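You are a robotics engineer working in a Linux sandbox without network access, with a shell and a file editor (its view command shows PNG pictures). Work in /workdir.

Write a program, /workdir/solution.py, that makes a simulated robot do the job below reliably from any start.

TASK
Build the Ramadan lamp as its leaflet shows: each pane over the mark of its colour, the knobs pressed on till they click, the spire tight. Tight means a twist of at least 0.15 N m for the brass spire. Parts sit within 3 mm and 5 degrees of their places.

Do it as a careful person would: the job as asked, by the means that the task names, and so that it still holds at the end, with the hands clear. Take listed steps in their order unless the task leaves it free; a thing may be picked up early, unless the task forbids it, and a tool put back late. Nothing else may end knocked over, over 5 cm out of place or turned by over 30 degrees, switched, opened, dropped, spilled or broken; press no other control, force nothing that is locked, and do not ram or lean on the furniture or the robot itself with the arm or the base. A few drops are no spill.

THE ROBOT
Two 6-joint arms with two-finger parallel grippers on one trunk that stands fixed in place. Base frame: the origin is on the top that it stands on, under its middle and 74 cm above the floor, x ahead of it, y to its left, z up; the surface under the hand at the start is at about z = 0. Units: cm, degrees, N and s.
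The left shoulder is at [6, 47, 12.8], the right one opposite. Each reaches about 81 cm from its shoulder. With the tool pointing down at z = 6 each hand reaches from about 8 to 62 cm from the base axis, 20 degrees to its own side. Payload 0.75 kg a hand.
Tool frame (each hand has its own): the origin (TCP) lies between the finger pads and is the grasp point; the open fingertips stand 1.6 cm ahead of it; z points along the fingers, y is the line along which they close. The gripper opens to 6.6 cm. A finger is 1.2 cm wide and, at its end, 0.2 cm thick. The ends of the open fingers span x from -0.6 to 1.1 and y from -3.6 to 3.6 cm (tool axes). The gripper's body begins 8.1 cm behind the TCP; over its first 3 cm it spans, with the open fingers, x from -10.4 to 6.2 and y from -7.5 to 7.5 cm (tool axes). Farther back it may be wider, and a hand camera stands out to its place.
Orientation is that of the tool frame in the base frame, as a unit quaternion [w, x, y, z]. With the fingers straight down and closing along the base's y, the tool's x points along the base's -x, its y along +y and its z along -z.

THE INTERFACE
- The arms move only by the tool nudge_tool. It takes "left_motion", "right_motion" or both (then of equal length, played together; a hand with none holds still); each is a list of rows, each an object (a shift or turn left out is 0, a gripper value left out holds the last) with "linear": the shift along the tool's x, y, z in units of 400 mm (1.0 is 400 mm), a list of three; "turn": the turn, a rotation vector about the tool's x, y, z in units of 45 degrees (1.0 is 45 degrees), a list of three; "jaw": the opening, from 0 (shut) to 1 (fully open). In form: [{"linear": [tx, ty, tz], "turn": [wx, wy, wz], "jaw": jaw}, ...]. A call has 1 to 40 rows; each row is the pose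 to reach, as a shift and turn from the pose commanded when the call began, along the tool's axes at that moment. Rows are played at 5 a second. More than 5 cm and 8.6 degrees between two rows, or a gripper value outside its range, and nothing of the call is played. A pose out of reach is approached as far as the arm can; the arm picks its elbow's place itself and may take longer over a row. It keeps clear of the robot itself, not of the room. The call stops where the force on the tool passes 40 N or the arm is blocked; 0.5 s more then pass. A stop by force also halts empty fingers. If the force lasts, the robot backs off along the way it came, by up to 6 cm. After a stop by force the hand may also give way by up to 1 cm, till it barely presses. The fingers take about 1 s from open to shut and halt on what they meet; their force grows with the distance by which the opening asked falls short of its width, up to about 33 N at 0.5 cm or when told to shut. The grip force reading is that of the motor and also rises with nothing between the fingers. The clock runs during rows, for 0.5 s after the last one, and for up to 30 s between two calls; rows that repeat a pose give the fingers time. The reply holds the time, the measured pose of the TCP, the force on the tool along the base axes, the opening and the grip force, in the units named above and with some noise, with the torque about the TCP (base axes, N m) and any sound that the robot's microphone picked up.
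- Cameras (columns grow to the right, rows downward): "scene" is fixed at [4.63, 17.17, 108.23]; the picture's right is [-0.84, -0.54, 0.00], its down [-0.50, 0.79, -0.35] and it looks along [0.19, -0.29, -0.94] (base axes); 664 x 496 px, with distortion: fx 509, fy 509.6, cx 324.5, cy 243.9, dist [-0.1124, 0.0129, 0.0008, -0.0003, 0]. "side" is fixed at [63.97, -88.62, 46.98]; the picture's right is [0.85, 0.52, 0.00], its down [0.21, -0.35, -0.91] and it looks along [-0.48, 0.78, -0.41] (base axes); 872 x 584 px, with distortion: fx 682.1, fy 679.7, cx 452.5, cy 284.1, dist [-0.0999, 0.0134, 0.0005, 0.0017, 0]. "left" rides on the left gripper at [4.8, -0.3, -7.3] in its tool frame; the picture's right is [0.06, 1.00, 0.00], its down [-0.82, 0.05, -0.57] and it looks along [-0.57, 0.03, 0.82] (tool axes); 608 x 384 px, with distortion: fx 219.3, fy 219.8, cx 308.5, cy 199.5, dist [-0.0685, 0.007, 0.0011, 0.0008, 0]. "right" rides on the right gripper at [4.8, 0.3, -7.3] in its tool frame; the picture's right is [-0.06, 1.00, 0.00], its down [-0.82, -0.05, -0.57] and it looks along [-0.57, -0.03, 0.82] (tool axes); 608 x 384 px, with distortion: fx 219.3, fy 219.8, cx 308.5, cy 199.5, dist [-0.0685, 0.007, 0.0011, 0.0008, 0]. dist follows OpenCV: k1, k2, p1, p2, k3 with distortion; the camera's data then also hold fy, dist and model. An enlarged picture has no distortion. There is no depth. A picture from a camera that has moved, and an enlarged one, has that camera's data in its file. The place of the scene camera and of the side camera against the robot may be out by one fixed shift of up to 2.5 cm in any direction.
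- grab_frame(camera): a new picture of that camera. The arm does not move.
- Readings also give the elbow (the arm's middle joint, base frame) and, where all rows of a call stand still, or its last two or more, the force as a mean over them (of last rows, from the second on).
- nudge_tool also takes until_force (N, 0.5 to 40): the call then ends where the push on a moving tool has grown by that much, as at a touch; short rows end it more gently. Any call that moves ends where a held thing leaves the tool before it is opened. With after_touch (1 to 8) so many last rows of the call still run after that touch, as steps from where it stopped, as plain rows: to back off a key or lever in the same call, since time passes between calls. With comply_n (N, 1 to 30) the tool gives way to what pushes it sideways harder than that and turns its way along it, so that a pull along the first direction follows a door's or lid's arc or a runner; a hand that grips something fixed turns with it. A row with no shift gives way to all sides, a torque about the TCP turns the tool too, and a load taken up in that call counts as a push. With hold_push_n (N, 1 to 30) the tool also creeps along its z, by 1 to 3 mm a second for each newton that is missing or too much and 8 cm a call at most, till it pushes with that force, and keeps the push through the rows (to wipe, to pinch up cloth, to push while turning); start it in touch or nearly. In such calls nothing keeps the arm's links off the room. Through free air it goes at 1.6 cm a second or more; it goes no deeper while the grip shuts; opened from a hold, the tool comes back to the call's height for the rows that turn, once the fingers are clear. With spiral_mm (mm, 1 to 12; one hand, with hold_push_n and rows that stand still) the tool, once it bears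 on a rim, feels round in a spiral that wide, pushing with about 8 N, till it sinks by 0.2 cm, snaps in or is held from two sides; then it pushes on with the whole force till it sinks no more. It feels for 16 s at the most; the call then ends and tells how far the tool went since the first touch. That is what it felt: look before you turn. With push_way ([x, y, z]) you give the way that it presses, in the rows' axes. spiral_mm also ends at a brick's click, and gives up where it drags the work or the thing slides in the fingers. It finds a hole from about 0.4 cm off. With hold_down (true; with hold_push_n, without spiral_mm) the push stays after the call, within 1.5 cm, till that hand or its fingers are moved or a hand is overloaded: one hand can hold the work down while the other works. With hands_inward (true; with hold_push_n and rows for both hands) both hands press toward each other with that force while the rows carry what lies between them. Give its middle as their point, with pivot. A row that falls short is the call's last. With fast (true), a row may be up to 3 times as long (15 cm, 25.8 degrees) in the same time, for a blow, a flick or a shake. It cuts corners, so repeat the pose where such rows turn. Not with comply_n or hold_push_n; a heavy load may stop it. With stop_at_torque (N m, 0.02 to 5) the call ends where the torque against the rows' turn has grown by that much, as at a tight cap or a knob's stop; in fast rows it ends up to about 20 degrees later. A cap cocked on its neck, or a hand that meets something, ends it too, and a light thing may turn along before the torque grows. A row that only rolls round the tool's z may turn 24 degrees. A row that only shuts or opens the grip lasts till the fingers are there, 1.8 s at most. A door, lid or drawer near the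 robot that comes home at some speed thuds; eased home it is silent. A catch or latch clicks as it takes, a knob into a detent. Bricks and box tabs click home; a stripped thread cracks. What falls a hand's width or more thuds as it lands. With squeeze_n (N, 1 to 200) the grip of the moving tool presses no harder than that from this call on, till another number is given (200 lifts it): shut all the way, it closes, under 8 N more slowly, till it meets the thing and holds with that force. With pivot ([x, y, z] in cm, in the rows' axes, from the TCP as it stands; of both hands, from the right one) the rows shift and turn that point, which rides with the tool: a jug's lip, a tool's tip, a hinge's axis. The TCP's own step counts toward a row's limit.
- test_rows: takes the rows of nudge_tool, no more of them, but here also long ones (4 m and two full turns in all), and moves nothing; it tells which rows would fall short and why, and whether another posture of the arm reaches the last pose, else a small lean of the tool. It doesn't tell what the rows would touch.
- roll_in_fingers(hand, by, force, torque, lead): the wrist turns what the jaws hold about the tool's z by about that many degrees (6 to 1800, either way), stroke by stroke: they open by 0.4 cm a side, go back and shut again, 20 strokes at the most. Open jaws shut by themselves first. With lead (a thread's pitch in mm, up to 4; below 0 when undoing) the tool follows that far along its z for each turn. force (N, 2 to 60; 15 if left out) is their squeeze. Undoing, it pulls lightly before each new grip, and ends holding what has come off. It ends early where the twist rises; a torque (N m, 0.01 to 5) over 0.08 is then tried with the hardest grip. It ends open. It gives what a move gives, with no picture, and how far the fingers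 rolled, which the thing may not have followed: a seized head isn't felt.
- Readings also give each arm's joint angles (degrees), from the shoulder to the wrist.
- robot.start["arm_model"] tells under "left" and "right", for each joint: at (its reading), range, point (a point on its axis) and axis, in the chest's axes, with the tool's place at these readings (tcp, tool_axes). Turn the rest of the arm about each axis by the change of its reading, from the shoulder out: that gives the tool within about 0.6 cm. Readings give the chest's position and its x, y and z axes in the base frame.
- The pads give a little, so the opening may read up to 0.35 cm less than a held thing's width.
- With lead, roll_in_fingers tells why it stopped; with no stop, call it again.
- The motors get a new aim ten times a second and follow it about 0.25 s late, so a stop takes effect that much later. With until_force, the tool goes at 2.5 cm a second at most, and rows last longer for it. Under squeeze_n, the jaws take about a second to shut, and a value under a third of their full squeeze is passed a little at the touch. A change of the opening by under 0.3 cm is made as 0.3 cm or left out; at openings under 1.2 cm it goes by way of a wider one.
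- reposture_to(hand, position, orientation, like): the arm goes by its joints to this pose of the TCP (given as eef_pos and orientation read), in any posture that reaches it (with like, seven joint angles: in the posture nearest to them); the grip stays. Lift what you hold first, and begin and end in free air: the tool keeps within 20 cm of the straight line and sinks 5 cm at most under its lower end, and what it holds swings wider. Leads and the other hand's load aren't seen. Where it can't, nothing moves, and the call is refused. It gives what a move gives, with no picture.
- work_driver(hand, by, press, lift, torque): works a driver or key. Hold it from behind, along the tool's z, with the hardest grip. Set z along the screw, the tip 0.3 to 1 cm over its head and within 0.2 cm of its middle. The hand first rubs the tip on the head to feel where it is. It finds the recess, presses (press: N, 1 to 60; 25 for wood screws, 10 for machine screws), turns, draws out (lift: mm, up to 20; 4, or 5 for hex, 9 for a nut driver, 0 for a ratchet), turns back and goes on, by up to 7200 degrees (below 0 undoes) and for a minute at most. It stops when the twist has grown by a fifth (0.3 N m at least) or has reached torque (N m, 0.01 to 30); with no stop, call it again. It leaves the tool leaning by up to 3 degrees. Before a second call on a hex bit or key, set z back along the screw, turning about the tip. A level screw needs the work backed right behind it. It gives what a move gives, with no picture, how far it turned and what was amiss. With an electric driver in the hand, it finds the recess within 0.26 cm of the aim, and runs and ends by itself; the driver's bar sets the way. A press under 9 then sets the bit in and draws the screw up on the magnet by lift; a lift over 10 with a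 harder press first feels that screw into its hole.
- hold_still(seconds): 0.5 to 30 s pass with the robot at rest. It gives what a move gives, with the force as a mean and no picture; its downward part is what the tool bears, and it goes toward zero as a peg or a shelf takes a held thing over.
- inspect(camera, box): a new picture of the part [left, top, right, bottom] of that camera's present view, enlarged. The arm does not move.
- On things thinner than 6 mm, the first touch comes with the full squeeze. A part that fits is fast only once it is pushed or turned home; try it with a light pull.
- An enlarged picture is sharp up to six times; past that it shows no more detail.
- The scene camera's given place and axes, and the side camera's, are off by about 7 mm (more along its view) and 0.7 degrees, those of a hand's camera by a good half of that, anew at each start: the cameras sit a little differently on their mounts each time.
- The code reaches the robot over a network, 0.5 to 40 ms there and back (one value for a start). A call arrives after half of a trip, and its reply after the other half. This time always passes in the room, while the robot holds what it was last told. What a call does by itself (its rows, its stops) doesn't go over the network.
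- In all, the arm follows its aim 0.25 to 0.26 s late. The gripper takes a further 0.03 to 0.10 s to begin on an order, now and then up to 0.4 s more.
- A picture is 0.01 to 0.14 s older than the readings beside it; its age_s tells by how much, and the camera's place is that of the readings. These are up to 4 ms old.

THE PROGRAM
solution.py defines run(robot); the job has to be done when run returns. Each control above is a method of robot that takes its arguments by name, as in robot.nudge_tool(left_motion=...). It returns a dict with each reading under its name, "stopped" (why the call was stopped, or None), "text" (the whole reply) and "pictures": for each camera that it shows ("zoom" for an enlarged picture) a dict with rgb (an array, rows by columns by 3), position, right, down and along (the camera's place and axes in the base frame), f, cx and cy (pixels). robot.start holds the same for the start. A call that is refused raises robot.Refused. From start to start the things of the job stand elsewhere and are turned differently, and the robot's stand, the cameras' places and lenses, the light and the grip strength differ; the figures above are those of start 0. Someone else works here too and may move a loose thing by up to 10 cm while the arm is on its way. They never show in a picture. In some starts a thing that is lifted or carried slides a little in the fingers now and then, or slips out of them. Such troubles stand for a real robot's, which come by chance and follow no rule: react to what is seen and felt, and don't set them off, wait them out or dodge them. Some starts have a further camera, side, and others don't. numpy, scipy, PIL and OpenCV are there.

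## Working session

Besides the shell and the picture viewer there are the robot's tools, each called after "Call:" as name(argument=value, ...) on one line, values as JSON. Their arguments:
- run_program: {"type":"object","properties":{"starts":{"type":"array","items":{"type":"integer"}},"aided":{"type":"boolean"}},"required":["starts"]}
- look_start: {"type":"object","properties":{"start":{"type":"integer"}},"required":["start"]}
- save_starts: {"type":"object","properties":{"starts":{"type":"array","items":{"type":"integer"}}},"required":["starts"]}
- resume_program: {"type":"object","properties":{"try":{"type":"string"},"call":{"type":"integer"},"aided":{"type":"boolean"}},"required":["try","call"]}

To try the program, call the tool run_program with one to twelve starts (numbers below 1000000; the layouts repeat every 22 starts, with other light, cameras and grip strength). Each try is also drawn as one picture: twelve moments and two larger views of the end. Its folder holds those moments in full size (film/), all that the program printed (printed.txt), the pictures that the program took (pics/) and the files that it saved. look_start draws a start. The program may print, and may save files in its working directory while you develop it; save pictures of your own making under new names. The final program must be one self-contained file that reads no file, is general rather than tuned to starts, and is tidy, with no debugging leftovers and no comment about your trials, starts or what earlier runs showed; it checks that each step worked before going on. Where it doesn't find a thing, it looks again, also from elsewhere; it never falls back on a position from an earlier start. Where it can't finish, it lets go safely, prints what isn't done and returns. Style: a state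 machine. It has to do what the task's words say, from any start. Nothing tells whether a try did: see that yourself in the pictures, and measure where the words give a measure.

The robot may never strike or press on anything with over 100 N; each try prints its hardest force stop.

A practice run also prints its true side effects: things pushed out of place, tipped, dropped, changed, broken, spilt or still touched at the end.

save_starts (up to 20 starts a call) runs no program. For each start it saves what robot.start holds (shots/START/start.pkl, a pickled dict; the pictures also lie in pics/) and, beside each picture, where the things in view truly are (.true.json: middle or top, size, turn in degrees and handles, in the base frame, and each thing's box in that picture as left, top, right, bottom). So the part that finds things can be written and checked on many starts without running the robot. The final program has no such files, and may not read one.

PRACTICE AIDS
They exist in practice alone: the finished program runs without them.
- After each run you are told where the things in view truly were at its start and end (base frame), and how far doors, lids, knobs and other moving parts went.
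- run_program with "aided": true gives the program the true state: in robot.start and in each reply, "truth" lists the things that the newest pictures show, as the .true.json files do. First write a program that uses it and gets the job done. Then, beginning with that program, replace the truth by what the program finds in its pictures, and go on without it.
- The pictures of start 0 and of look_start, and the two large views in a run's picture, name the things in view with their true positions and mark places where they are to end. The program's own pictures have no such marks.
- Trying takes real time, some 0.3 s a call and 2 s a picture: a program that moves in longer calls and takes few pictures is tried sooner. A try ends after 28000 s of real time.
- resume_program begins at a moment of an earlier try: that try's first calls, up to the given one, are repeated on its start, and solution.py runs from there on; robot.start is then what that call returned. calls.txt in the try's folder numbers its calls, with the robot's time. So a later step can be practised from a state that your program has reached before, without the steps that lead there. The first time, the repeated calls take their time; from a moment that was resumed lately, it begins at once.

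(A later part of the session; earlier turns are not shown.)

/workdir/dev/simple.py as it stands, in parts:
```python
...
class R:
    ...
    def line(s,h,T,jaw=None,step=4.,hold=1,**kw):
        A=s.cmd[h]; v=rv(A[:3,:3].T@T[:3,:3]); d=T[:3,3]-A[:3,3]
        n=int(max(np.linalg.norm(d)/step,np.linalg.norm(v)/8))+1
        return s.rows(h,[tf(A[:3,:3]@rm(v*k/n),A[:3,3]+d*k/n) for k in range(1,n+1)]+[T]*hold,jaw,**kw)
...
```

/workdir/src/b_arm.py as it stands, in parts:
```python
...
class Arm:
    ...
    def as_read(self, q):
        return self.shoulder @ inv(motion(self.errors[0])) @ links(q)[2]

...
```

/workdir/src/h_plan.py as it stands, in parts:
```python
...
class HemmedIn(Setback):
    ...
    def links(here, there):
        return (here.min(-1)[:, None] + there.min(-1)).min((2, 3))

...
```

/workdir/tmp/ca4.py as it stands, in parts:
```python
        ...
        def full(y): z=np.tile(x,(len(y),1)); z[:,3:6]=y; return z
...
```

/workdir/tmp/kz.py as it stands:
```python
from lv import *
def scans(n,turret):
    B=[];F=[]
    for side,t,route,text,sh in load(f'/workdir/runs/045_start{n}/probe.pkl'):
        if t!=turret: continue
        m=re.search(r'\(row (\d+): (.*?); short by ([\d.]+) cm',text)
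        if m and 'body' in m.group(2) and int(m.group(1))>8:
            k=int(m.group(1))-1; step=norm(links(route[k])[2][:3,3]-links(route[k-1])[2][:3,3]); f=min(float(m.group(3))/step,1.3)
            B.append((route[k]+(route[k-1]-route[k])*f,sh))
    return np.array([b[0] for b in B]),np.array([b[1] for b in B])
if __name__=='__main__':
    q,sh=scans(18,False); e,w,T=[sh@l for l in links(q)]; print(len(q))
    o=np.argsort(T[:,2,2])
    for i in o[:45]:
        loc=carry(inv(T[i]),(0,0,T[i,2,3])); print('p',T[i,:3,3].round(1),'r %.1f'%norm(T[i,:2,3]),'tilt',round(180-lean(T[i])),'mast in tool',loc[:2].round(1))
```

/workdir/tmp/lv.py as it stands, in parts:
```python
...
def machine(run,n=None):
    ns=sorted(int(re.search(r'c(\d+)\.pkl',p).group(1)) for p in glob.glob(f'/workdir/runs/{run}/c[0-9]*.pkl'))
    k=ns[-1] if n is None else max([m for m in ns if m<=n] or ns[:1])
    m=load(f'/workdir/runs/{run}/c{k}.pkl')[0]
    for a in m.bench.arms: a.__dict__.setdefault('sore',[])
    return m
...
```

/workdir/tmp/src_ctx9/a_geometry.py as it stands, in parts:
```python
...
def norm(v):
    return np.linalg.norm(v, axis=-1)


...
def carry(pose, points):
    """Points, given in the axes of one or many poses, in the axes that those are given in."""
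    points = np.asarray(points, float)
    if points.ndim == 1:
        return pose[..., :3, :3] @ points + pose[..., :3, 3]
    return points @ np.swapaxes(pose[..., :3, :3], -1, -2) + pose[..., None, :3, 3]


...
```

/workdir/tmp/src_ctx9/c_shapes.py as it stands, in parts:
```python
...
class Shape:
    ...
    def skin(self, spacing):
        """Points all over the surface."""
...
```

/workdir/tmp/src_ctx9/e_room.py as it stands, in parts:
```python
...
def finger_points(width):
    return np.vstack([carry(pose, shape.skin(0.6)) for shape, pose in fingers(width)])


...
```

```bash
cd /workdir && cat src/d_vision.py | sed -n 1,60p; cat src/e2_things.py
```

```text
from b_arm import *

# ------------------------------------------------------------------------------------------ vision


def ramp(value, low, high):
    return np.clip((value - low) / (high - low), 0, 1)


FINE = (0.12, 0.08, 0.06)  # how far edges are looked for, round by round, once a shape is nearly in place
NEAREST = 0.5
TABLE_HUE = np.array([-0.23, 0.11], np.float32)  # logarithms of red and of blue over green


def sample(image, pixels):
    flat = pixels.reshape(-1, pixels.shape[-2], 2).astype(np.float32)
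    values = cv2.remap(image, flat, None, cv2.INTER_LINEAR, borderMode=cv2.BORDER_REPLICATE)
    return values.reshape(pixels.shape[:-1] + image.shape[2:])


def in_front(polygon):
    """The part of a polygon, given in a camera's axes, that lies before its lens."""
    kept = []
    for a, b in zip(polygon, np.roll(polygon, -1, 0)):
        if a[2] >= NEAREST:
            kept.append(a)
        if (a[2] >= NEAREST) != (b[2] >= NEAREST):
            kept.append(a + (b - a) * (NEAREST - a[2]) / (b[2] - a[2]))
    return np.array(kept)


class View:
    """An undistorted picture of a hand camera."""

    def __init__(self, arm, picture):
        self.arm, self.rgb = arm, picture["rgb"]
        self.focal, self.centre = picture["f"], np.array([picture["cx"], picture["cy"]])
        self.size = np.array(self.rgb.shape[1::-1])
        self.q = joints_for(inv(arm.shoulder) @ camera_pose(picture) @ inv(arm.mount))
        self.width = arm.width
        self.place()

    def place(self):
        """Puts the camera, and the fingers in front of it, where the calibration has them."""
        tool = self.arm.links(displaced(self.q, motion(self.arm.errors[0])))[2]
        self.pose = tool @ self.arm.eye
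        self.blockers = [(shape, tool @ pose) for shape, pose in fingers(self.width)]

    def pixels(self, points):
        local = carry(inv(self.pose), points)
        return local[..., :2] / np.maximum(local[..., 2:], 0.1) * self.focal + self.centre

    def inside(self, pixels, border=3):
        return np.all((pixels >= border) & (pixels < self.size - 1 - border), -1)

    def scale(self, point):
        """Pixels to the cm at a point."""
        return self.focal / np.maximum(carry(inv(self.pose), point)[..., 2], 1)

    def hidden(self, points, bodies):
from e_room import *

# ------------------------------------------------------------------------------------------ things


class Rest:
    """One way in which a shape lies on a flat top."""

    def __init__(self, shape, level, tipped=np.eye(4), yaws=(0, 0)):
        """level is the height at which it is looked for, yaws the range of turns that look different."""
        corners = carry(tipped, shape.corners)
        self.pose = shift(*-carry(tipped, shape.middle)[:2], -corners[:, 2].min()) @ tipped
        self.shape, self.level = shape, level
        step = min(20, np.degrees(0.5 / shape.radius))
        self.yaws = np.linspace(*yaws, int(np.ptp(yaws) / step) + 1, endpoint=False)
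        self.few_yaws = np.linspace(*yaws, int(np.ptp(yaws) / 61) + 1, endpoint=False)

    def stencil(self, yaw):
        """Weights for the map's cells: positive within the shape, negative round it."""
        points = carry(turn(Z, yaw) @ self.pose, self.shape.skin(0.14))
        half = int(norm(points[:, :2]).max() / CELL) + 7
        inside = np.zeros((2 * half + 1,) * 2, np.float32)
        inside[tuple(np.round(points[points[:, 2] > self.level - 0.1, :2].T / CELL).astype(int) + half)] = 1
        ring = cv2.dilate(inside, disc(1.0)) - cv2.dilate(inside, disc(0.2))
        return inside / inside.sum() - ring / ring.sum()


@dataclass(eq=False)
class Grip:
    pose: np.ndarray  # of the tool in the part's axes
    width: float
    opening: float
    cost: float
    final: bool  # whether the part may be fitted in this grip
    deeper: float = 0.0  # how much farther the fingers go in where nothing stops them


def grips(point, depth, width, tilts, axes=(np.eye(4),), plays=(1.3, 0.6), cost=0.0, final=180, deeper=0.0):
    """Grips that close along the y of the axes and lean about it, the fingertips reaching depth past the point."""
    return [Grip(shift(*point) @ base @ turn(Y, 180 + tilt) @ shift(-PAD[0], 0, depth - PAD[2]), width, width + play,
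                 cost + (play < 1), abs(tilt) <= final, deeper) for base in axes for tilt in tilts for play in plays]


def fan(widest, step):
    return np.arange(-widest, widest + 1, step)


@dataclass(eq=False)
class Kind:
    name: str
    shape: Shape
    colour: str
    rests: list
    twins: np.ndarray = None  # the turns that leave it as it was
    grips: list = None
    count: int = 1


@dataclass(eq=False)
class Thing:
    kind: Kind
    pose: np.ndarray
    setbacks: int = 0
    rest: np.ndarray = None  # its pose when it was last picked up

    @property
    def middle(self):
        return carry(self.pose, self.kind.shape.middle)

    @property
    def support(self):
        """The height of its lowest point."""
        return carry(self.pose, self.kind.shape.corners)[:, 2].min()

    @property
    def body(self):
        return self.kind.shape, self.pose


def kind_of(name, shape, colour, rests, *more, **options):
    return Kind(name, shape, colour, [Rest(shape, *rest) for rest in rests], *more, **options)


UPRIGHT, LYING = np.eye(4), turn(Y, 90)
ROUND, SIXFOLD, TWOFOLD = (turn(Z, np.arange(0, 360, step)) for step in (15, 60, 180))
PANE_RESTS = [(8.4, UPRIGHT, (0, 180)), (0.2, turn(X, 90), (0, 180))]
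KNOB_TIP = (0, 0, 2.4)
KNOB_PRESSES = [Grip(shift(*KNOB_TIP) @ turn(Y, 180 + tilt) @ shift(-flank), 0, 0, 0, True)  # with a flank of the shut fingers
                for tilt, flank in ((63, -0.79), (-69, 1.27))]
PANE_GRIPS = grips((0, 0, 7.9), 1.0, 0.3, fan(30, 10), plays=[1.8])

leaflet = kind_of("leaflet", LEAFLET, "white", [(0, UPRIGHT, (-20, 20))])
frame = kind_of("frame", FRAME, "brass", [(2.0, UPRIGHT, (0, 60))])
rack = kind_of("rack", RACK, "wood or glass", [(1.1, UPRIGHT, (0, 180))])
board = kind_of("board", BOARD, "wood", [(1.1, UPRIGHT, (0, 180))])
candle = kind_of("candle", CANDLE, "white", [(6.3,), (1.5, LYING, (0, 360))], ROUND,
                 grips((0, 0, 6), 0.9, 3, fan(75, 15)))
red_pane = kind_of("red pane", PANE, "red", PANE_RESTS, TWOFOLD, PANE_GRIPS, count=3)
green_pane = kind_of("green pane", PANE, "green", PANE_RESTS, TWOFOLD, PANE_GRIPS, count=3)
collar = kind_of("collar", COLLAR, "brass", [(0.5, UPRIGHT, (0, 60))], SIXFOLD,
                 grips((0, 5.65, 0.55), 0.35, 2.5, fan(20, 10), TWOFOLD, deeper=0.45))
knob = kind_of("knob", KNOB, "brass", [(0.65, LYING, (0, 360)), (1.1,)], ROUND,
               grips((0, 0, 1.0), 0.38, 1.3, fan(120, 15), final=75)
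               + grips((0, 0, 1.2), 0.42, 2.4, fan(20, 20), turn(X, [90, -90]), cost=2, final=-1)
               + grips((0, 0, 0.75), 0.38, 1.55, [-110, -90, -70, 70, 90, 110], turn(X, [30, -30]), [1.3, 0.7], 3, -1), count=6)
dome = kind_of("dome", DOME, "brass", [(2.0, UPRIGHT, (0, 60)), (4.5, turn(Y, 114.6) @ turn(Z, 30), (0, 360))], SIXFOLD,
               grips((0, 0, 6.45), 0.6, 2.2, fan(70, 10), turn(Z, [0, 15, 30, 45]), plays=[1.5]))
blue_bead = kind_of("blue bead", BLUE_BEAD, "blue", [(1.1,), (1.5, LYING, (0, 360))], ROUND,
                    grips((0, 0, 1.1), 0.55, 3, fan(90, 15)))
white_bead = kind_of("white bead", WHITE_BEAD, "white", [(0.8,), (1.1, LYING, (0, 360))], ROUND,
                     grips((0, 0, 0.8), 0.42, 2.2, fan(90, 15)))
spire = kind_of("spire", SPIRE, "brass", [(1.25, LYING, (0, 360)), (1.1, turn(Y, 112.5), (0, 360)), (1.0,)], ROUND,
                grips((0, 0, 0.76), 0.48, 2.5, np.outer([1, -1], [18, 34, 38, 52, 56, 72, 90, 112]).ravel(), final=-1)
                + grips((0, 0, 0.76), 0.35, 2.5, [0]))
FITTINGS = leaflet, board, rack
KINDS = leaflet, frame, collar, dome, board, rack, red_pane, green_pane, candle, spire, blue_bead, white_bead, knob


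@dataclass(eq=False)
class Seat:
    """The place of a part on the part that guides it."""
    kind: Kind
    base: Kind
    place: np.ndarray
    entry: float  # how far above its place the part meets its guide
    clear: float = 0.0  # and how far above it things that stand beside its way
    thing: Thing = None  # the part that sits there
    fast: bool = False  # whether it has been pressed or screwed on, if it has to be
    done: bool = False

    @property
    def hover(self):
        """How far above its place the part is lined up."""
        return max(self.entry, self.clear) + 0.7


def seats_of_lamp(pane_kinds):
    """The leaflet's steps in their order; within a step the order is free."""
    return [[Seat(candle, frame, shift(z=DECK), 1.26)],
            [Seat(kind, frame, side @ shift(0, PANE_PLANE, DECK), POST_TOP - DECK, PIN_TOP - DECK)
             for kind, side in zip(pane_kinds, SIXFOLD)],
            [Seat(collar, frame, shift(z=POST_TOP), PIN_TOP - POST_TOP)],
            [Seat(knob, frame, corner @ shift(PIN_CIRCLE, 0, POST_TOP + 1), 0.9) for corner in SIXFOLD],
            [Seat(dome, collar, shift(z=0.3), 0.7, 2.0)],
            [Seat(blue_bead, dome, shift(z=7.2), 4.5)],
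            [Seat(white_bead, dome, shift(z=9.4), 2.3)],
            [Seat(spire, dome, shift(z=11), 0.7)]]
```

```bash
cd /workdir/tmp && cat lv.py && cat > kz2.py <<'E'
from kz import *
from scipy.optimize import least_squares as LS
q,sh=scans(18,False); q2,sh2=scans(19,False); print(len(q),len(q2))
e,w,T=[sh@l for l in links(q)]
H=np.vstack([PALM.skin(0.8),finger_points(2.6)])
P=carry(T,H)
r=norm(P[...,:2]); 
import cv2
img=np.full((900,700,3),255,np.uint8)
# lower envelope: for each pose, draw the curve of min radius by height
for p,rr in zip(P,r):
    zs=np.arange(0,44,1.); pts=[]
    for z in zs:
        m=abs(p[:,2]-z)<.6
        if m.any(): pts.append((int(rr[m].min()*40),int(880-z*20)))
    if len(pts)>1: cv2.polylines(img,[np.array(pts)],False,(120,60,0),1)
for z in range(0,44,5): cv2.putText(img,str(z),(660,880-z*20),0,.5,(0,0,255))
for x in range(0,17,2): cv2.putText(img,str(x),(x*40,895),0,.5,(0,0,255)); cv2.line(img,(x*40,0),(x*40,880),(200,200,255))
cv2.imwrite('kz.png',img)
E
python kz2.py
```

```text
import sys,json; sys.path.insert(0,'/workdir/dev')
from drive import *
from show import bgr,dots,mont
byref()
def machine(run,n=None):
    ns=sorted(int(re.search(r'c(\d+)\.pkl',p).group(1)) for p in glob.glob(f'/workdir/runs/{run}/c[0-9]*.pkl'))
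    k=ns[-1] if n is None else max([m for m in ns if m<=n] or ns[:1])
    m=load(f'/workdir/runs/{run}/c{k}.pkl')[0]
    for a in m.bench.arms: a.__dict__.setdefault('sore',[])
    return m
def view(run,n,b,width=6.6,side=None):
    files=sorted(int(os.path.basename(f).split('_')[0]) for f in glob.glob(f'/workdir/runs/{run}/pics/*_zoom.json'))
    calls=[int(l.split()[0]) for l in open(f'/workdir/runs/{run}/calls.txt') if 'inspect' in l][-len(files):]
    n=files[calls.index(n)]
    p=json.load(open(f'/workdir/runs/{run}/pics/{n:03d}_zoom.json')); p['rgb']=cv2.imread(f'/workdir/runs/{run}/pics/{n:03d}_zoom.png')[...,::-1].copy()
    best=None
    for a in b.arms:
        if side and a.side!=side: continue
        w=a.width; a.width=width; v=View(a,p); a.width=w
        if np.isfinite(v.q).all() and (best is None or norm(v.pose[:3,3]-a.shoulder[:3,3])<norm(best.pose[:3,3]-best.arm.shoulder[:3,3])): best=v
    return best
261 261
```

View /workdir/tmp/kz.png

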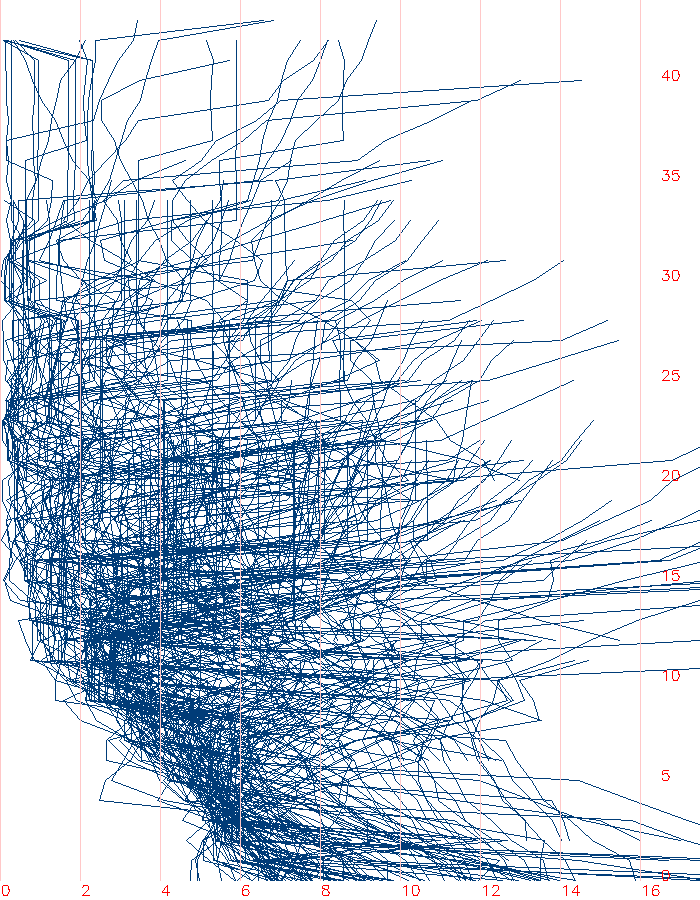

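View /workdir/start0/pics/000_side.png

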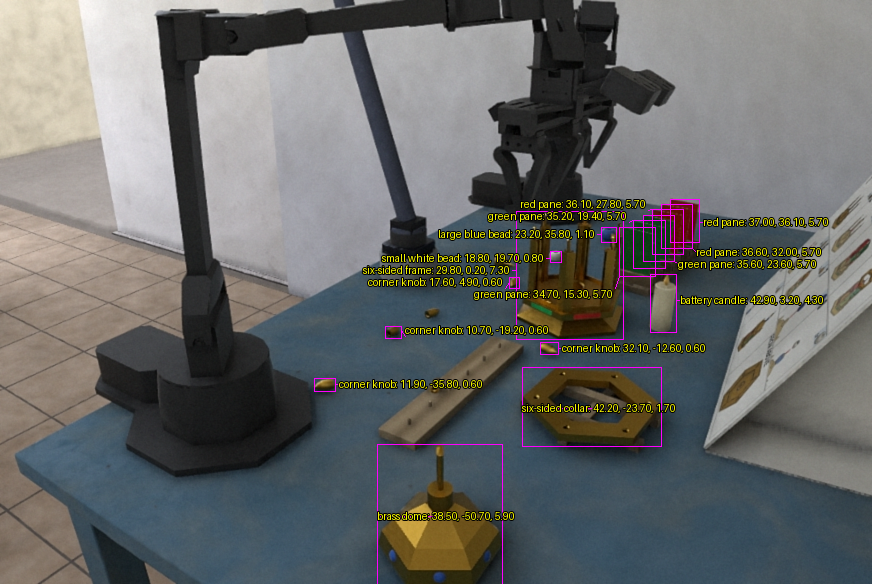

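```bash
cd /workdir/tmp && cat > kz3.py <<'E'
from kz import *
from scipy.optimize import least_squares as LS
q,sh=scans(18,False)
e,w,T=[sh@l for l in links(q)]
H=np.vstack([PALM.skin(0.8),finger_points(2.6)])
P=carry(T,H)
def seg(P,a,u,L):
    t=np.clip((P-a)@u,0,L); return norm(P-a-t[...,None]*u)
def dist(x,P):
    ax,az,phi,R1,bx,R2,h=x
    u=np.array([-np.sin(np.radians(phi)),0,np.cos(np.radians(phi))])
    d1=seg(P,np.array([ax,0,az]),u,60)-R1
    d2=np.hypot(np.maximum(np.hypot(P[...,0]-bx,P[...,1])-R2,0),np.maximum(P[...,2]-h,0))-2
    return d1,d2
def res(x):
    d1,d2=dist(x,P); return np.minimum(d1,d2).min(1)
s=LS(res,[0,5,15,3.5,0,4,1.5],loss='soft_l1',f_scale=.3); print(s.x.round(2)); r=res(s.x); print(np.percentile(r,[0,2,10,25,50,75,90,98,100]).round(2))
d1,d2=dist(s.x,P); d=np.minimum(d1,d2); k=d.argmin(1)
for i in np.argsort(r)[np.r_[0:15,-25:0]]: print(round(r[i],2),'hand',H[k[i]].round(1),'at',P[i,k[i]].round(1),'pole' if d1[i,k[i]]<d2[i,k[i]] else 'foot')
E
python kz3.py
```

```text
[ 1.08  6.14 19.63  1.97 -0.27  3.56  3.82]
[-1.96 -1.05 -0.63 -0.28  0.02  0.23  0.6   1.1   1.5 ]
-1.96 hand [ 3.   7.5 -9. ] at [ 2.8 -1.5  3.9] foot
-1.55 hand [ -3.8  -3.  -20. ] at [-4.2 -0.4 20.7] pole
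-1.32 hand [ 6.3 -0.8 -7.2] at [ 3.9 -0.4  4. ] foot
-1.29 hand [ -3.6  -3.  -20. ] at [-6.8 -0.  26.1] pole
-1.17 hand [ -3.8   3.  -20. ] at [-6.3 -0.7 27.9] pole
-1.07 hand [ 3.  -7.5 -9. ] at [-2.3 -0.8 17. ] pole
-0.98 hand [ -3.    7.5 -10. ] at [-0.9  4.   4.7] foot
-0.98 hand [  3.   -1.9 -19.6] at [3.2 2.1 4.7] foot
-0.96 hand [-10.6  -2.3  -8.6] at [-7.5 -0.7 32.2] pole
-0.96 hand [-10.6  -2.3 -13.5] at [ 0.4 -4.6  2.9] foot
-0.85 hand [ -2.6  -7.5 -10. ] at [-0.   4.6  4.3] foot
-0.85 hand [-3.   7.5 -9. ] at [-5.8 -0.7 23. ] pole
-0.82 hand [-10.6   2.3  -8.6] at [-8.4 -1.1 33.5] pole
-0.8 hand [-10.6   2.3  -8.6] at [ 0.7  0.3 10.6] pole
-0.75 hand [  3.   3. -20.] at [-7.8 -1.2 31.5] pole
0.63 hand [-10.6  -0.1  -9.2] at [ 0.1 -2.5 11.2] pole
0.65 hand [-10.6  -0.1  -9.2] at [-7.3 -2.6 31.2] pole
0.66 hand [-10.6   1.4  -9.8] at [-0.4 -2.6 11. ] pole
0.68 hand [ 3.   7.5 -9. ] at [ 0.8 -2.3 11. ] pole
0.7 hand [-10.6  -2.3 -13.5] at [-5.5  2.2 29. ] pole
0.71 hand [-10.6  -1.1  -9.2] at [-1.7 -2.5 17.2] pole
0.76 hand [-10.6   0.9 -12.4] at [-3.7 -4.8  5.2] foot
0.79 hand [-10.6  -2.3 -13.5] at [-0.8 -2.7 10.5] pole
0.81 hand [-2.  -7.5 -7.4] at [ 1.7  2.1 10. ] pole
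0.82 hand [-10.6  -2.3  -8.6] at [-0.7 -2.8  9.9] pole
0.82 hand [  3.    1.3 -20. ] at [ 0.2 -1.1 16.2] pole
0.84 hand [-10.6   0.1 -11.5] at [ 0.6 -6.   5.1] foot
0.84 hand [-10.6   2.3 -13.5] at [-4.  -2.6 17.5] pole
0.85 hand [-10.1  -2.3 -11.4] at [ 1.6 -2.1 10.3] pole
0.9 hand [ 2.   7.5 -7.4] at [ 1.8 -2.3  9.4] pole
0.92 hand [ 0.5  7.5 -7.4] at [ 1.6 -2.4  9.4] pole
0.97 hand [-0.2 -1.5  1.6] at [ 1.3 -4.8  6.4] foot
1.03 hand [ 0.8 -1.5  1.6] at [ 2.4 -3.2  6.8] foot
1.04 hand [-10.6   1.4 -10.6] at [-1.7  2.7 10. ] pole
1.12 hand [  2.    7.5 -10. ] at [-2.2 -2.6 10.2] pole
1.12 hand [-10.6  -2.3  -8.6] at [ 2.9 -4.4  6.3] foot
1.23 hand [ -3.    7.5 -10. ] at [ 0.4 -3.1 10.1] pole
1.36 hand [ -2.    7.5 -10. ] at [ 0.6 -3.2  9.7] pole
1.48 hand [-0.2 -1.5  1.6] at [ 1.4 -6.1  5.9] foot
1.5 hand [  2.    3.  -18.8] at [5.3 2.3 6.3] foot
```

```bash
cd /workdir/tmp && grep -n "SETBACK" ../runs/044_start18/log.txt | head -40; cat lg.py; ls ../runs/044_start18/c*.pkl | sed 's/.*\///' | sort -V | tail -30 | tr '\n' ' '
```

```text
350:1300 1450s SETBACK the right arm was stopped: out of reach
374:1362 1521s SETBACK the right arm was stopped: out of reach
421:1491 1717s SETBACK the right arm was stopped: out of reach
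426:1492 1718s SETBACK the right arm was stopped: out of reach
431:1493 1719s SETBACK the right arm was stopped: out of reach
436:1494 1719s SETBACK the right arm was stopped: out of reach
441:1495 1720s SETBACK the right arm was stopped: out of reach
446:1496 1721s SETBACK the right arm was stopped: out of reach
451:1497 1722s SETBACK the right arm was stopped: out of reach
456:1498 1723s SETBACK the right arm was stopped: out of reach
461:1499 1723s SETBACK the right arm was stopped: out of reach
466:1500 1724s SETBACK the right arm was stopped: out of reach
471:1501 1725s SETBACK the right arm was stopped: out of reach
476:1502 1726s SETBACK the right arm was stopped: out of reach
481:1503 1726s SETBACK the right arm was stopped: out of reach
486:1504 1727s SETBACK the right arm was stopped: out of reach
491:1505 1728s SETBACK the right arm was stopped: out of reach
496:1506 1729s SETBACK the right arm was stopped: out of reach
501:1507 1730s SETBACK the right arm was stopped: out of reach
"""lg.py RUN [from] [to] [regex]: condensed log"""
import sys,re,glob
for d in sorted(glob.glob('/workdir/runs/%s'%sys.argv[1]) or glob.glob('/workdir/runs/%s*'%sys.argv[1])):
    lo,hi=(int(sys.argv[2]) if len(sys.argv)>2 else 0),(int(sys.argv[3]) if len(sys.argv)>3 else 10**9)
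    pat=sys.argv[4] if len(sys.argv)>4 else ''
    print('==',d.split('/')[-1]); n=0
    for l in open(d+'/log.txt'):
        m=re.match(r'\s*\[?(\d+)',l); n=int(m.group(1)) if m else n
        if lo<=n<=hi and re.search(pat,l):
            l=re.sub(r'^(\d+) \d+s',r'\1',l.strip()); l=re.sub(r'\s+',' ',l).replace('[ ','[').replace(' ]',']').replace('0.','.').replace('-. ','0 ').replace(' . ',' 0 ') if 0 else re.sub(r'(?<!\d)0\.(?=\d)','.',re.sub(r'\s+',' ',l).replace('[ ','[').replace(' ]',']'))
            print(l[:int(sys.argv[5]) if len(sys.argv)>5 else 200])
c1204.pkl c1222.pkl c1250.pkl c1282.pkl c1290.pkl c1300.pkl c1322.pkl c1357.pkl c1362.pkl c1390.pkl c1409.pkl c1434.pkl c1467.pkl c1476.pkl c1491.pkl c1492.pkl c1493.pkl c1494.pkl c1495.pkl c1496.pkl c1497.pkl c1498.pkl c1499.pkl c1500.pkl c1501.pkl c1502.pkl c1503.pkl c1504.pkl c1505.pkl c1506.pkl 
```

```bash
cd /workdir/tmp && cat ../dev/harness.py; tail -30 ../runs/044_start18/calls.txt | cut -c1-260
```

```text
import os; os.environ["OPENBLAS_NUM_THREADS"]="1"
import re,sys,pickle,time,copy,glob; sys.path.insert(0,'/workdir/src')
import numpy as np
np.set_printoptions(precision=2,suppress=True,linewidth=200)
class Proxy:
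    """counts calls, logs truth; not pickled"""
    def __init__(s,robot): s._r=robot; s.start=robot.start; s.Refused=robot.Refused; s.n=0; s.truth=[]; s.t=0; s.on_truth=lambda t:0
    def __getattr__(s,name):
        if name.startswith('__'): raise AttributeError(name)
        f=getattr(s._r,name)
        def call(**k):
            s.n+=1; r=f(**k); s.t=r.get('time_s',s.t)
            if 'truth' in r: s.truth=r['truth']; name=='inspect' and s.on_truth(s.truth)
            t=r.get('text','')
            odd=[l for l in t.split('\n') if not re.match(r'(left_|right_|time_s|chest |stops so far|(left|right) joints allow)',l)]
            if name=='inspect': odd=[l for l in odd if 'heard' in l]
            if odd or r.get('stopped'): log('   [%d]'%s.n,r.get('stopped'),' / '.join(odd)[:400])
            return r
        return call
    def __reduce__(s): return (type(None),())
def log(*a):
    with open('log.txt','a') as f: print(*a,file=f)
import gzip
def dump(name,obj):
    with gzip.open(name+'.pkl','wb',1) as f: pickle.dump(obj,f)
def load(p): return pickle.load(gzip.open(p) if open(p,'rb').read(2)==b'\x1f\x8b' else open(p,'rb'))
def revive(b,robot):
    for a in b.arms: a.robot=robot
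def noter(robot,pics=True):
    """replacement for note(): logs words and writes overlay pictures"""
    import cv2
    from show import bgr,dots,mont
    def note(*a,view=None,bodies=(),sightings=None,moves=None):
        log('%d %ds'%(robot.n,robot.t),*a)
        if not pics: return
        if view is not None:
            im=bgr(view)
            for s,p in bodies: dots(im,view,s,p)
            cv2.imwrite('n%04d.jpg'%robot.n,im)
        if sightings:
            ims={}
            for s in sightings:
                p=s.pose
                dots(ims.setdefault(id(s.view),bgr(s.view)),s.view,s.shape,p,(255,0,255) if s.doubts[0]==0 else (255,255,0),s.others,sp=4)
            mont(list(ims.values()),'n%04d.jpg'%robot.n,len(ims),500)
            if pics>1: dump('s%04d'%robot.n,(sightings,moves))
    return note
import copyreg
def _kind(name):
    import e2_things
    return next(k for k in e2_things.KINDS if k.name==name)
def _shape(name):
    import c_shapes
    return c_shapes.FINGERS[name] if name in (1,-1) else getattr(c_shapes,name)
def byref():
    import e2_things,c_shapes
    copyreg.pickle(e2_things.Kind,lambda k:(_kind,(k.name,)))
    names={id(v):k for k,v in vars(c_shapes).items() if isinstance(v,c_shapes.Shape)}; names.update({id(v):k for k,v in c_shapes.FINGERS.items()})
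    copyreg.pickle(c_shapes.Shape,lambda s:(_shape,(names[id(s)],)))
1482 1701.9 s nudge_tool
1483 1703.4 s nudge_tool
1484 1711.7 s nudge_tool
1485 1712.4 s nudge_tool
1486 1713.1 s nudge_tool
1487 1714.2 s hold_still
1488 1714.2 s inspect
1489 1715.9 s nudge_tool
1490 1716.7 s nudge_tool
1491 1717.4 s nudge_tool
1492 1718.2 s nudge_tool
1493 1719.0 s nudge_tool
1494 1719.8 s nudge_tool
1495 1720.6 s nudge_tool
1496 1721.4 s nudge_tool
1497 1722.2 s nudge_tool
1498 1723.0 s nudge_tool
1499 1723.8 s nudge_tool
1500 1724.5 s nudge_tool
1501 1725.3 s nudge_tool
1502 1726.1 s nudge_tool
1503 1726.9 s nudge_tool
1504 1727.7 s nudge_tool
1505 1728.5 s nudge_tool
1506 1729.3 s nudge_tool
1507 1730.1 s nudge_tool
1508 1730.9 s nudge_tool
1509 1731.7 s nudge_tool
1510 1732.5 s nudge_tool
1511 1733.2 s nudge_tool
```

```bash
cd /workdir/tmp && python lg.py 044_start18 1280 1494 '' 330 | cut -c1-330 | grep -v "T held" | head -90
cat > kz4.py <<'E'
from kz import *
H=np.vstack([PALM.skin(0.8),finger_points(2.6)])
def seg(P,a,u,L):
    t=np.clip((P-a)@u,0,L); return norm(P-a-t[...,None]*u)
def dist(P,x=[ 1.08,6.14,19.63,1.97,-0.27,3.56,3.82]):
    ax,az,phi,R1,bx,R2,h=x
    u=np.array([-np.sin(np.radians(phi)),0,np.cos(np.radians(phi))])
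    d1=seg(P,np.array([ax,0,az]),u,60)-R1
    d2=np.hypot(np.maximum(np.hypot(P[...,0]-bx,P[...,1])-R2,0),np.maximum(P[...,2]-h,0))-2
    return d1,d2
for run,n in (('044_start18',1300),('044_start18',1362),('044_start18',1491),('044_start18',1494),('044_start18',1506)):
    m=machine(run,n); a=m.bench.right
    for name,T in (('true',a.tool),('read',a.as_read(a.q)),('motor',a.shoulder@links(a.q)[2])):
        P=carry(T,np.vstack([PALM.skin(0.8),finger_points(round(a.width,1))])); d1,d2=dist(P); print(n,name,T[:3,3].round(1),T[:3,2].round(2),'pole',d1.min().round(2),'foot',d2.min().round(2),a.width)
E
python kz4.py
```

```text
== 044_start18
1282 sight knob [.05 0. -.04 -.02 -3.76 .25] base [.01 -.07 .09] [.02 .09 -.08] .70/113 .82/155 .77/206 .79/315 .93/187 .94/216 .79/75 .80/182 .91/136 .91/175
1282 off [.06 .01 .13 .24 -3.07 -.01]
1282 state fasten
1283 press .79 [.1 -3. 6.5] 1.15
1284 press .76 [1.7 -.8 8.] 1.15
1285 press .77 [-.8 0. 13.6] 1.15
[1286] None heard: snap
1286 press .68 [2.8 -3.2 13.9] 1.15
1290 state check
1290 state tick_off
1290 state choose
1290 state fetch
[1294] T corner knob [23.2 15.8 14.9] 124.0 0
1294 locate knob .89 .74 [3.59 -6.78 .65] 90
1294 move right 30 60 seat
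1299 locate knob .88 .79 [3.62 -6.81 .65] 90
[1300] None right hand out of reach, approached as far as the arm can: row 4 (row 4: the arm would meet the robot's body; short by .4 cm and .0 degrees)
1300 SETBACK the right arm was stopped: out of reach
1300 state recover
1300 state choose
1300 state fetch
1306 locate knob .89 .8 [1.47 -16.4 .64] 90
1306 move right 45 45 seat
1310 locate knob .82 .75 [1.43 -16.44 .64] 89
1319 at grip .03 [-.01 -.01 .03] [-3.4 -1.2 6.1]
1320 width 1.18
1322 state deliver
1328 sight knob [-.16 -.09 .29 .1 -1.51 .15] base [-.02 -.08 .03] [0. 0. -0.] .79/128 .91/181 .86/254 .81/76 .87/185
1337 sight knob [-.29 -.12 .19 .25 -.64 .42] base [.02 -.01 .03] [.01 -.03 .12] .64/128 .82/154 .91/197 .88/270 .87/72 .86/179 .75/158 .86/539 .95/170 .95/199
1337 off [-0. -.26 1.74 -.11 .27 .2]
1344 over [-.1 -.05 .87] [-3.1 -5.5 -1.5]
1349 in .18 [-.04 -.03 .3] [.8 .7 2.6]
1351 home .62 [-.02 .07 .12] [.9 -4.6 9.6]
1357 sight knob [-.15 -.01 -.07 .6 5.56 .76] base [.02 -.11 -0.] [-0. .06 .16] .52/122 .86/150 .92/168 .83/288 .87/74 .90/191 .80/144 .86/523 .92/177 .94/197
1357 off [-.11 0. .11 -1.46 5.43 -.09]
1357 state fasten
1358 press .8 [1.4 .6 7.2] 1.15
1359 press .78 [1.7 2.1 12.3] 1.15
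[1360] None heard: snap
1360 press .67 [-.5 -.7 14.4] 1.15
[1362] None right hand out of reach, approached as far as the arm can: row 1 (row 1: the arm can't take that pose from this posture; short by .0 cm and 3.0 degrees)
1362 SETBACK the right arm was stopped: out of reach
1362 state recover
1362 state choose
1362 state check
1362 state tick_off
1362 state choose
1362 state fetch
1368 locate knob .88 .75 [12. 7.18 .63] 90
1368 move left 50 25 [22.2 -3.56 .65]
1374 locate knob .91 .84 [12.08 7.06 .67] 90
1387 at grip .17 [-.11 -.21 .27] [-.8 .8 3.4]
1388 width 2.33
1390 state deliver
1405 put [.02 -.18 .18] [1.3 -5.7 6.9]
1409 state choose
1409 state fetch
[1414] T corner knob [22.6 -4.4 .6] -150.0 90
1414 locate knob .86 .83 [22.6 -4.68 .65] 90
1414 move right 30 60 seat
1420 locate knob .9 .81 [22.63 -4.7 .67] 90
1431 at grip .02 [-.1 -.06 .02] [-1.5 -3.4 1.3]
1432 width 1.15
1434 state deliver
1439 sight knob [.07 .06 -.01 -.36 -1.99 .94] base [.04 -0. -.01] [0. -0. 0.] .76/124 .79/143 .88/270 .95/208 .95/310
1448 sight knob [.27 .11 .06 -.59 .04 1.48] base [.03 .01 0.] [-.01 -.04 .01] .69/125 .86/140 .79/129 .89/338 .93/248 .93/290 .62/54 .85/379 .93/110 .96/219
1448 off [.06 .08 1.32 1.67 .27 -.08]
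1454 over [-.09 .04 1.03] [1.3 .8 2.]
1461 home .66 [-.03 .23 .63] [-.1 -2.1 8.1]
1467 sight knob [-.04 .03 -.06 .36 6.53 -1.41] base [.04 -.01 .01] [-.01 -0. 0.] .76/122 .86/141 .88/107 .90/347 .95/255 .92/271 .47/18 .87/362 .93/113 .97/211
1467 off [-.06 .01 .44 -1.05 5.94 .37]
1467 state fasten
1468 press .51 [-1. .2 2.7] 1.15
1469 press .49 [-1.5 -1.7 7.6] 1.15
1470 press .45 [-1.7 -1.5 12.] 1.15
1471 press .44 [-.8 -1.3 14.6] 1.15
[1472] None heard: snap
1472 press .27 [-1.9 -1.7 17.8] 1.18
1476 state check
1476 state tick_off
1476 state choose
1476 state fetch
[1481] T corner knob [23.4 2.8 14.9] 36.0 0
1481 locate knob .89 .74 [3.59 -6.79 .65] 89
1481 move right 44 45 seat
1488 locate knob .83 .75 [3.59 -6.86 .65] 90
[1491] None right hand out of reach, approached as far as the arm can: row 1 (row 1: the arm would meet the robot's body; short by .3 cm and .0 degrees)
1491 SETBACK the right arm was stopped: out of reach
1491 state recover
1300 true [ 3.1 -8.2  4.4] [ 0.2   0.45 -0.87] pole 4.4 foot 1.13 2.57
1300 read [ 2.3 -7.7  4.8] [ 0.19  0.47 -0.86] pole 3.87 foot 0.37 2.57
1300 motor [ 2.7 -7.8  4.7] [ 0.19  0.47 -0.86] pole 4.02 foot 0.67 2.57
1362 true [18.1  4.7 15.4] [-0.19  0.69 -0.7 ] pole 13.64 foot 15.2 2.57
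1362 read [17.9  5.1 15.8] [-0.18  0.7  -0.69] pole 13.42 foot 15.37 2.57
1362 motor [18.3  5.  15.7] [-0.18  0.7  -0.7 ] pole 13.74 foot 15.57 2.57
1491 true [ 3.4 -7.9  3.6] [ 0.28  0.65 -0.71] pole 4.79 foot 1.2 2.57
1491 read [ 2.5 -7.5  3.8] [ 0.26  0.65 -0.71] pole 4.43 foot 0.55 2.57
1491 motor [ 2.9 -7.7  3.7] [ 0.27  0.65 -0.71] pole 4.59 foot 0.86 2.57
1494 true [ 3.4 -8.   3.6] [ 0.29  0.64 -0.71] pole 4.87 foot 1.29 2.57
1494 read [ 2.5 -7.6  3.8] [ 0.26  0.65 -0.71] pole 4.5 foot 0.63 2.57
1494 motor [ 2.9 -7.8  3.6] [ 0.27  0.65 -0.71] pole 4.66 foot 0.94 2.57
1506 true [ 3.3 -7.8  3.7] [ 0.28  0.64 -0.71] pole 4.71 foot 1.12 2.57
1506 read [ 2.4 -7.5  3.9] [ 0.26  0.65 -0.71] pole 4.35 foot 0.47 2.57
1506 motor [ 2.9 -7.6  3.7] [ 0.27  0.65 -0.71] pole 4.5 foot 0.77 2.57
```

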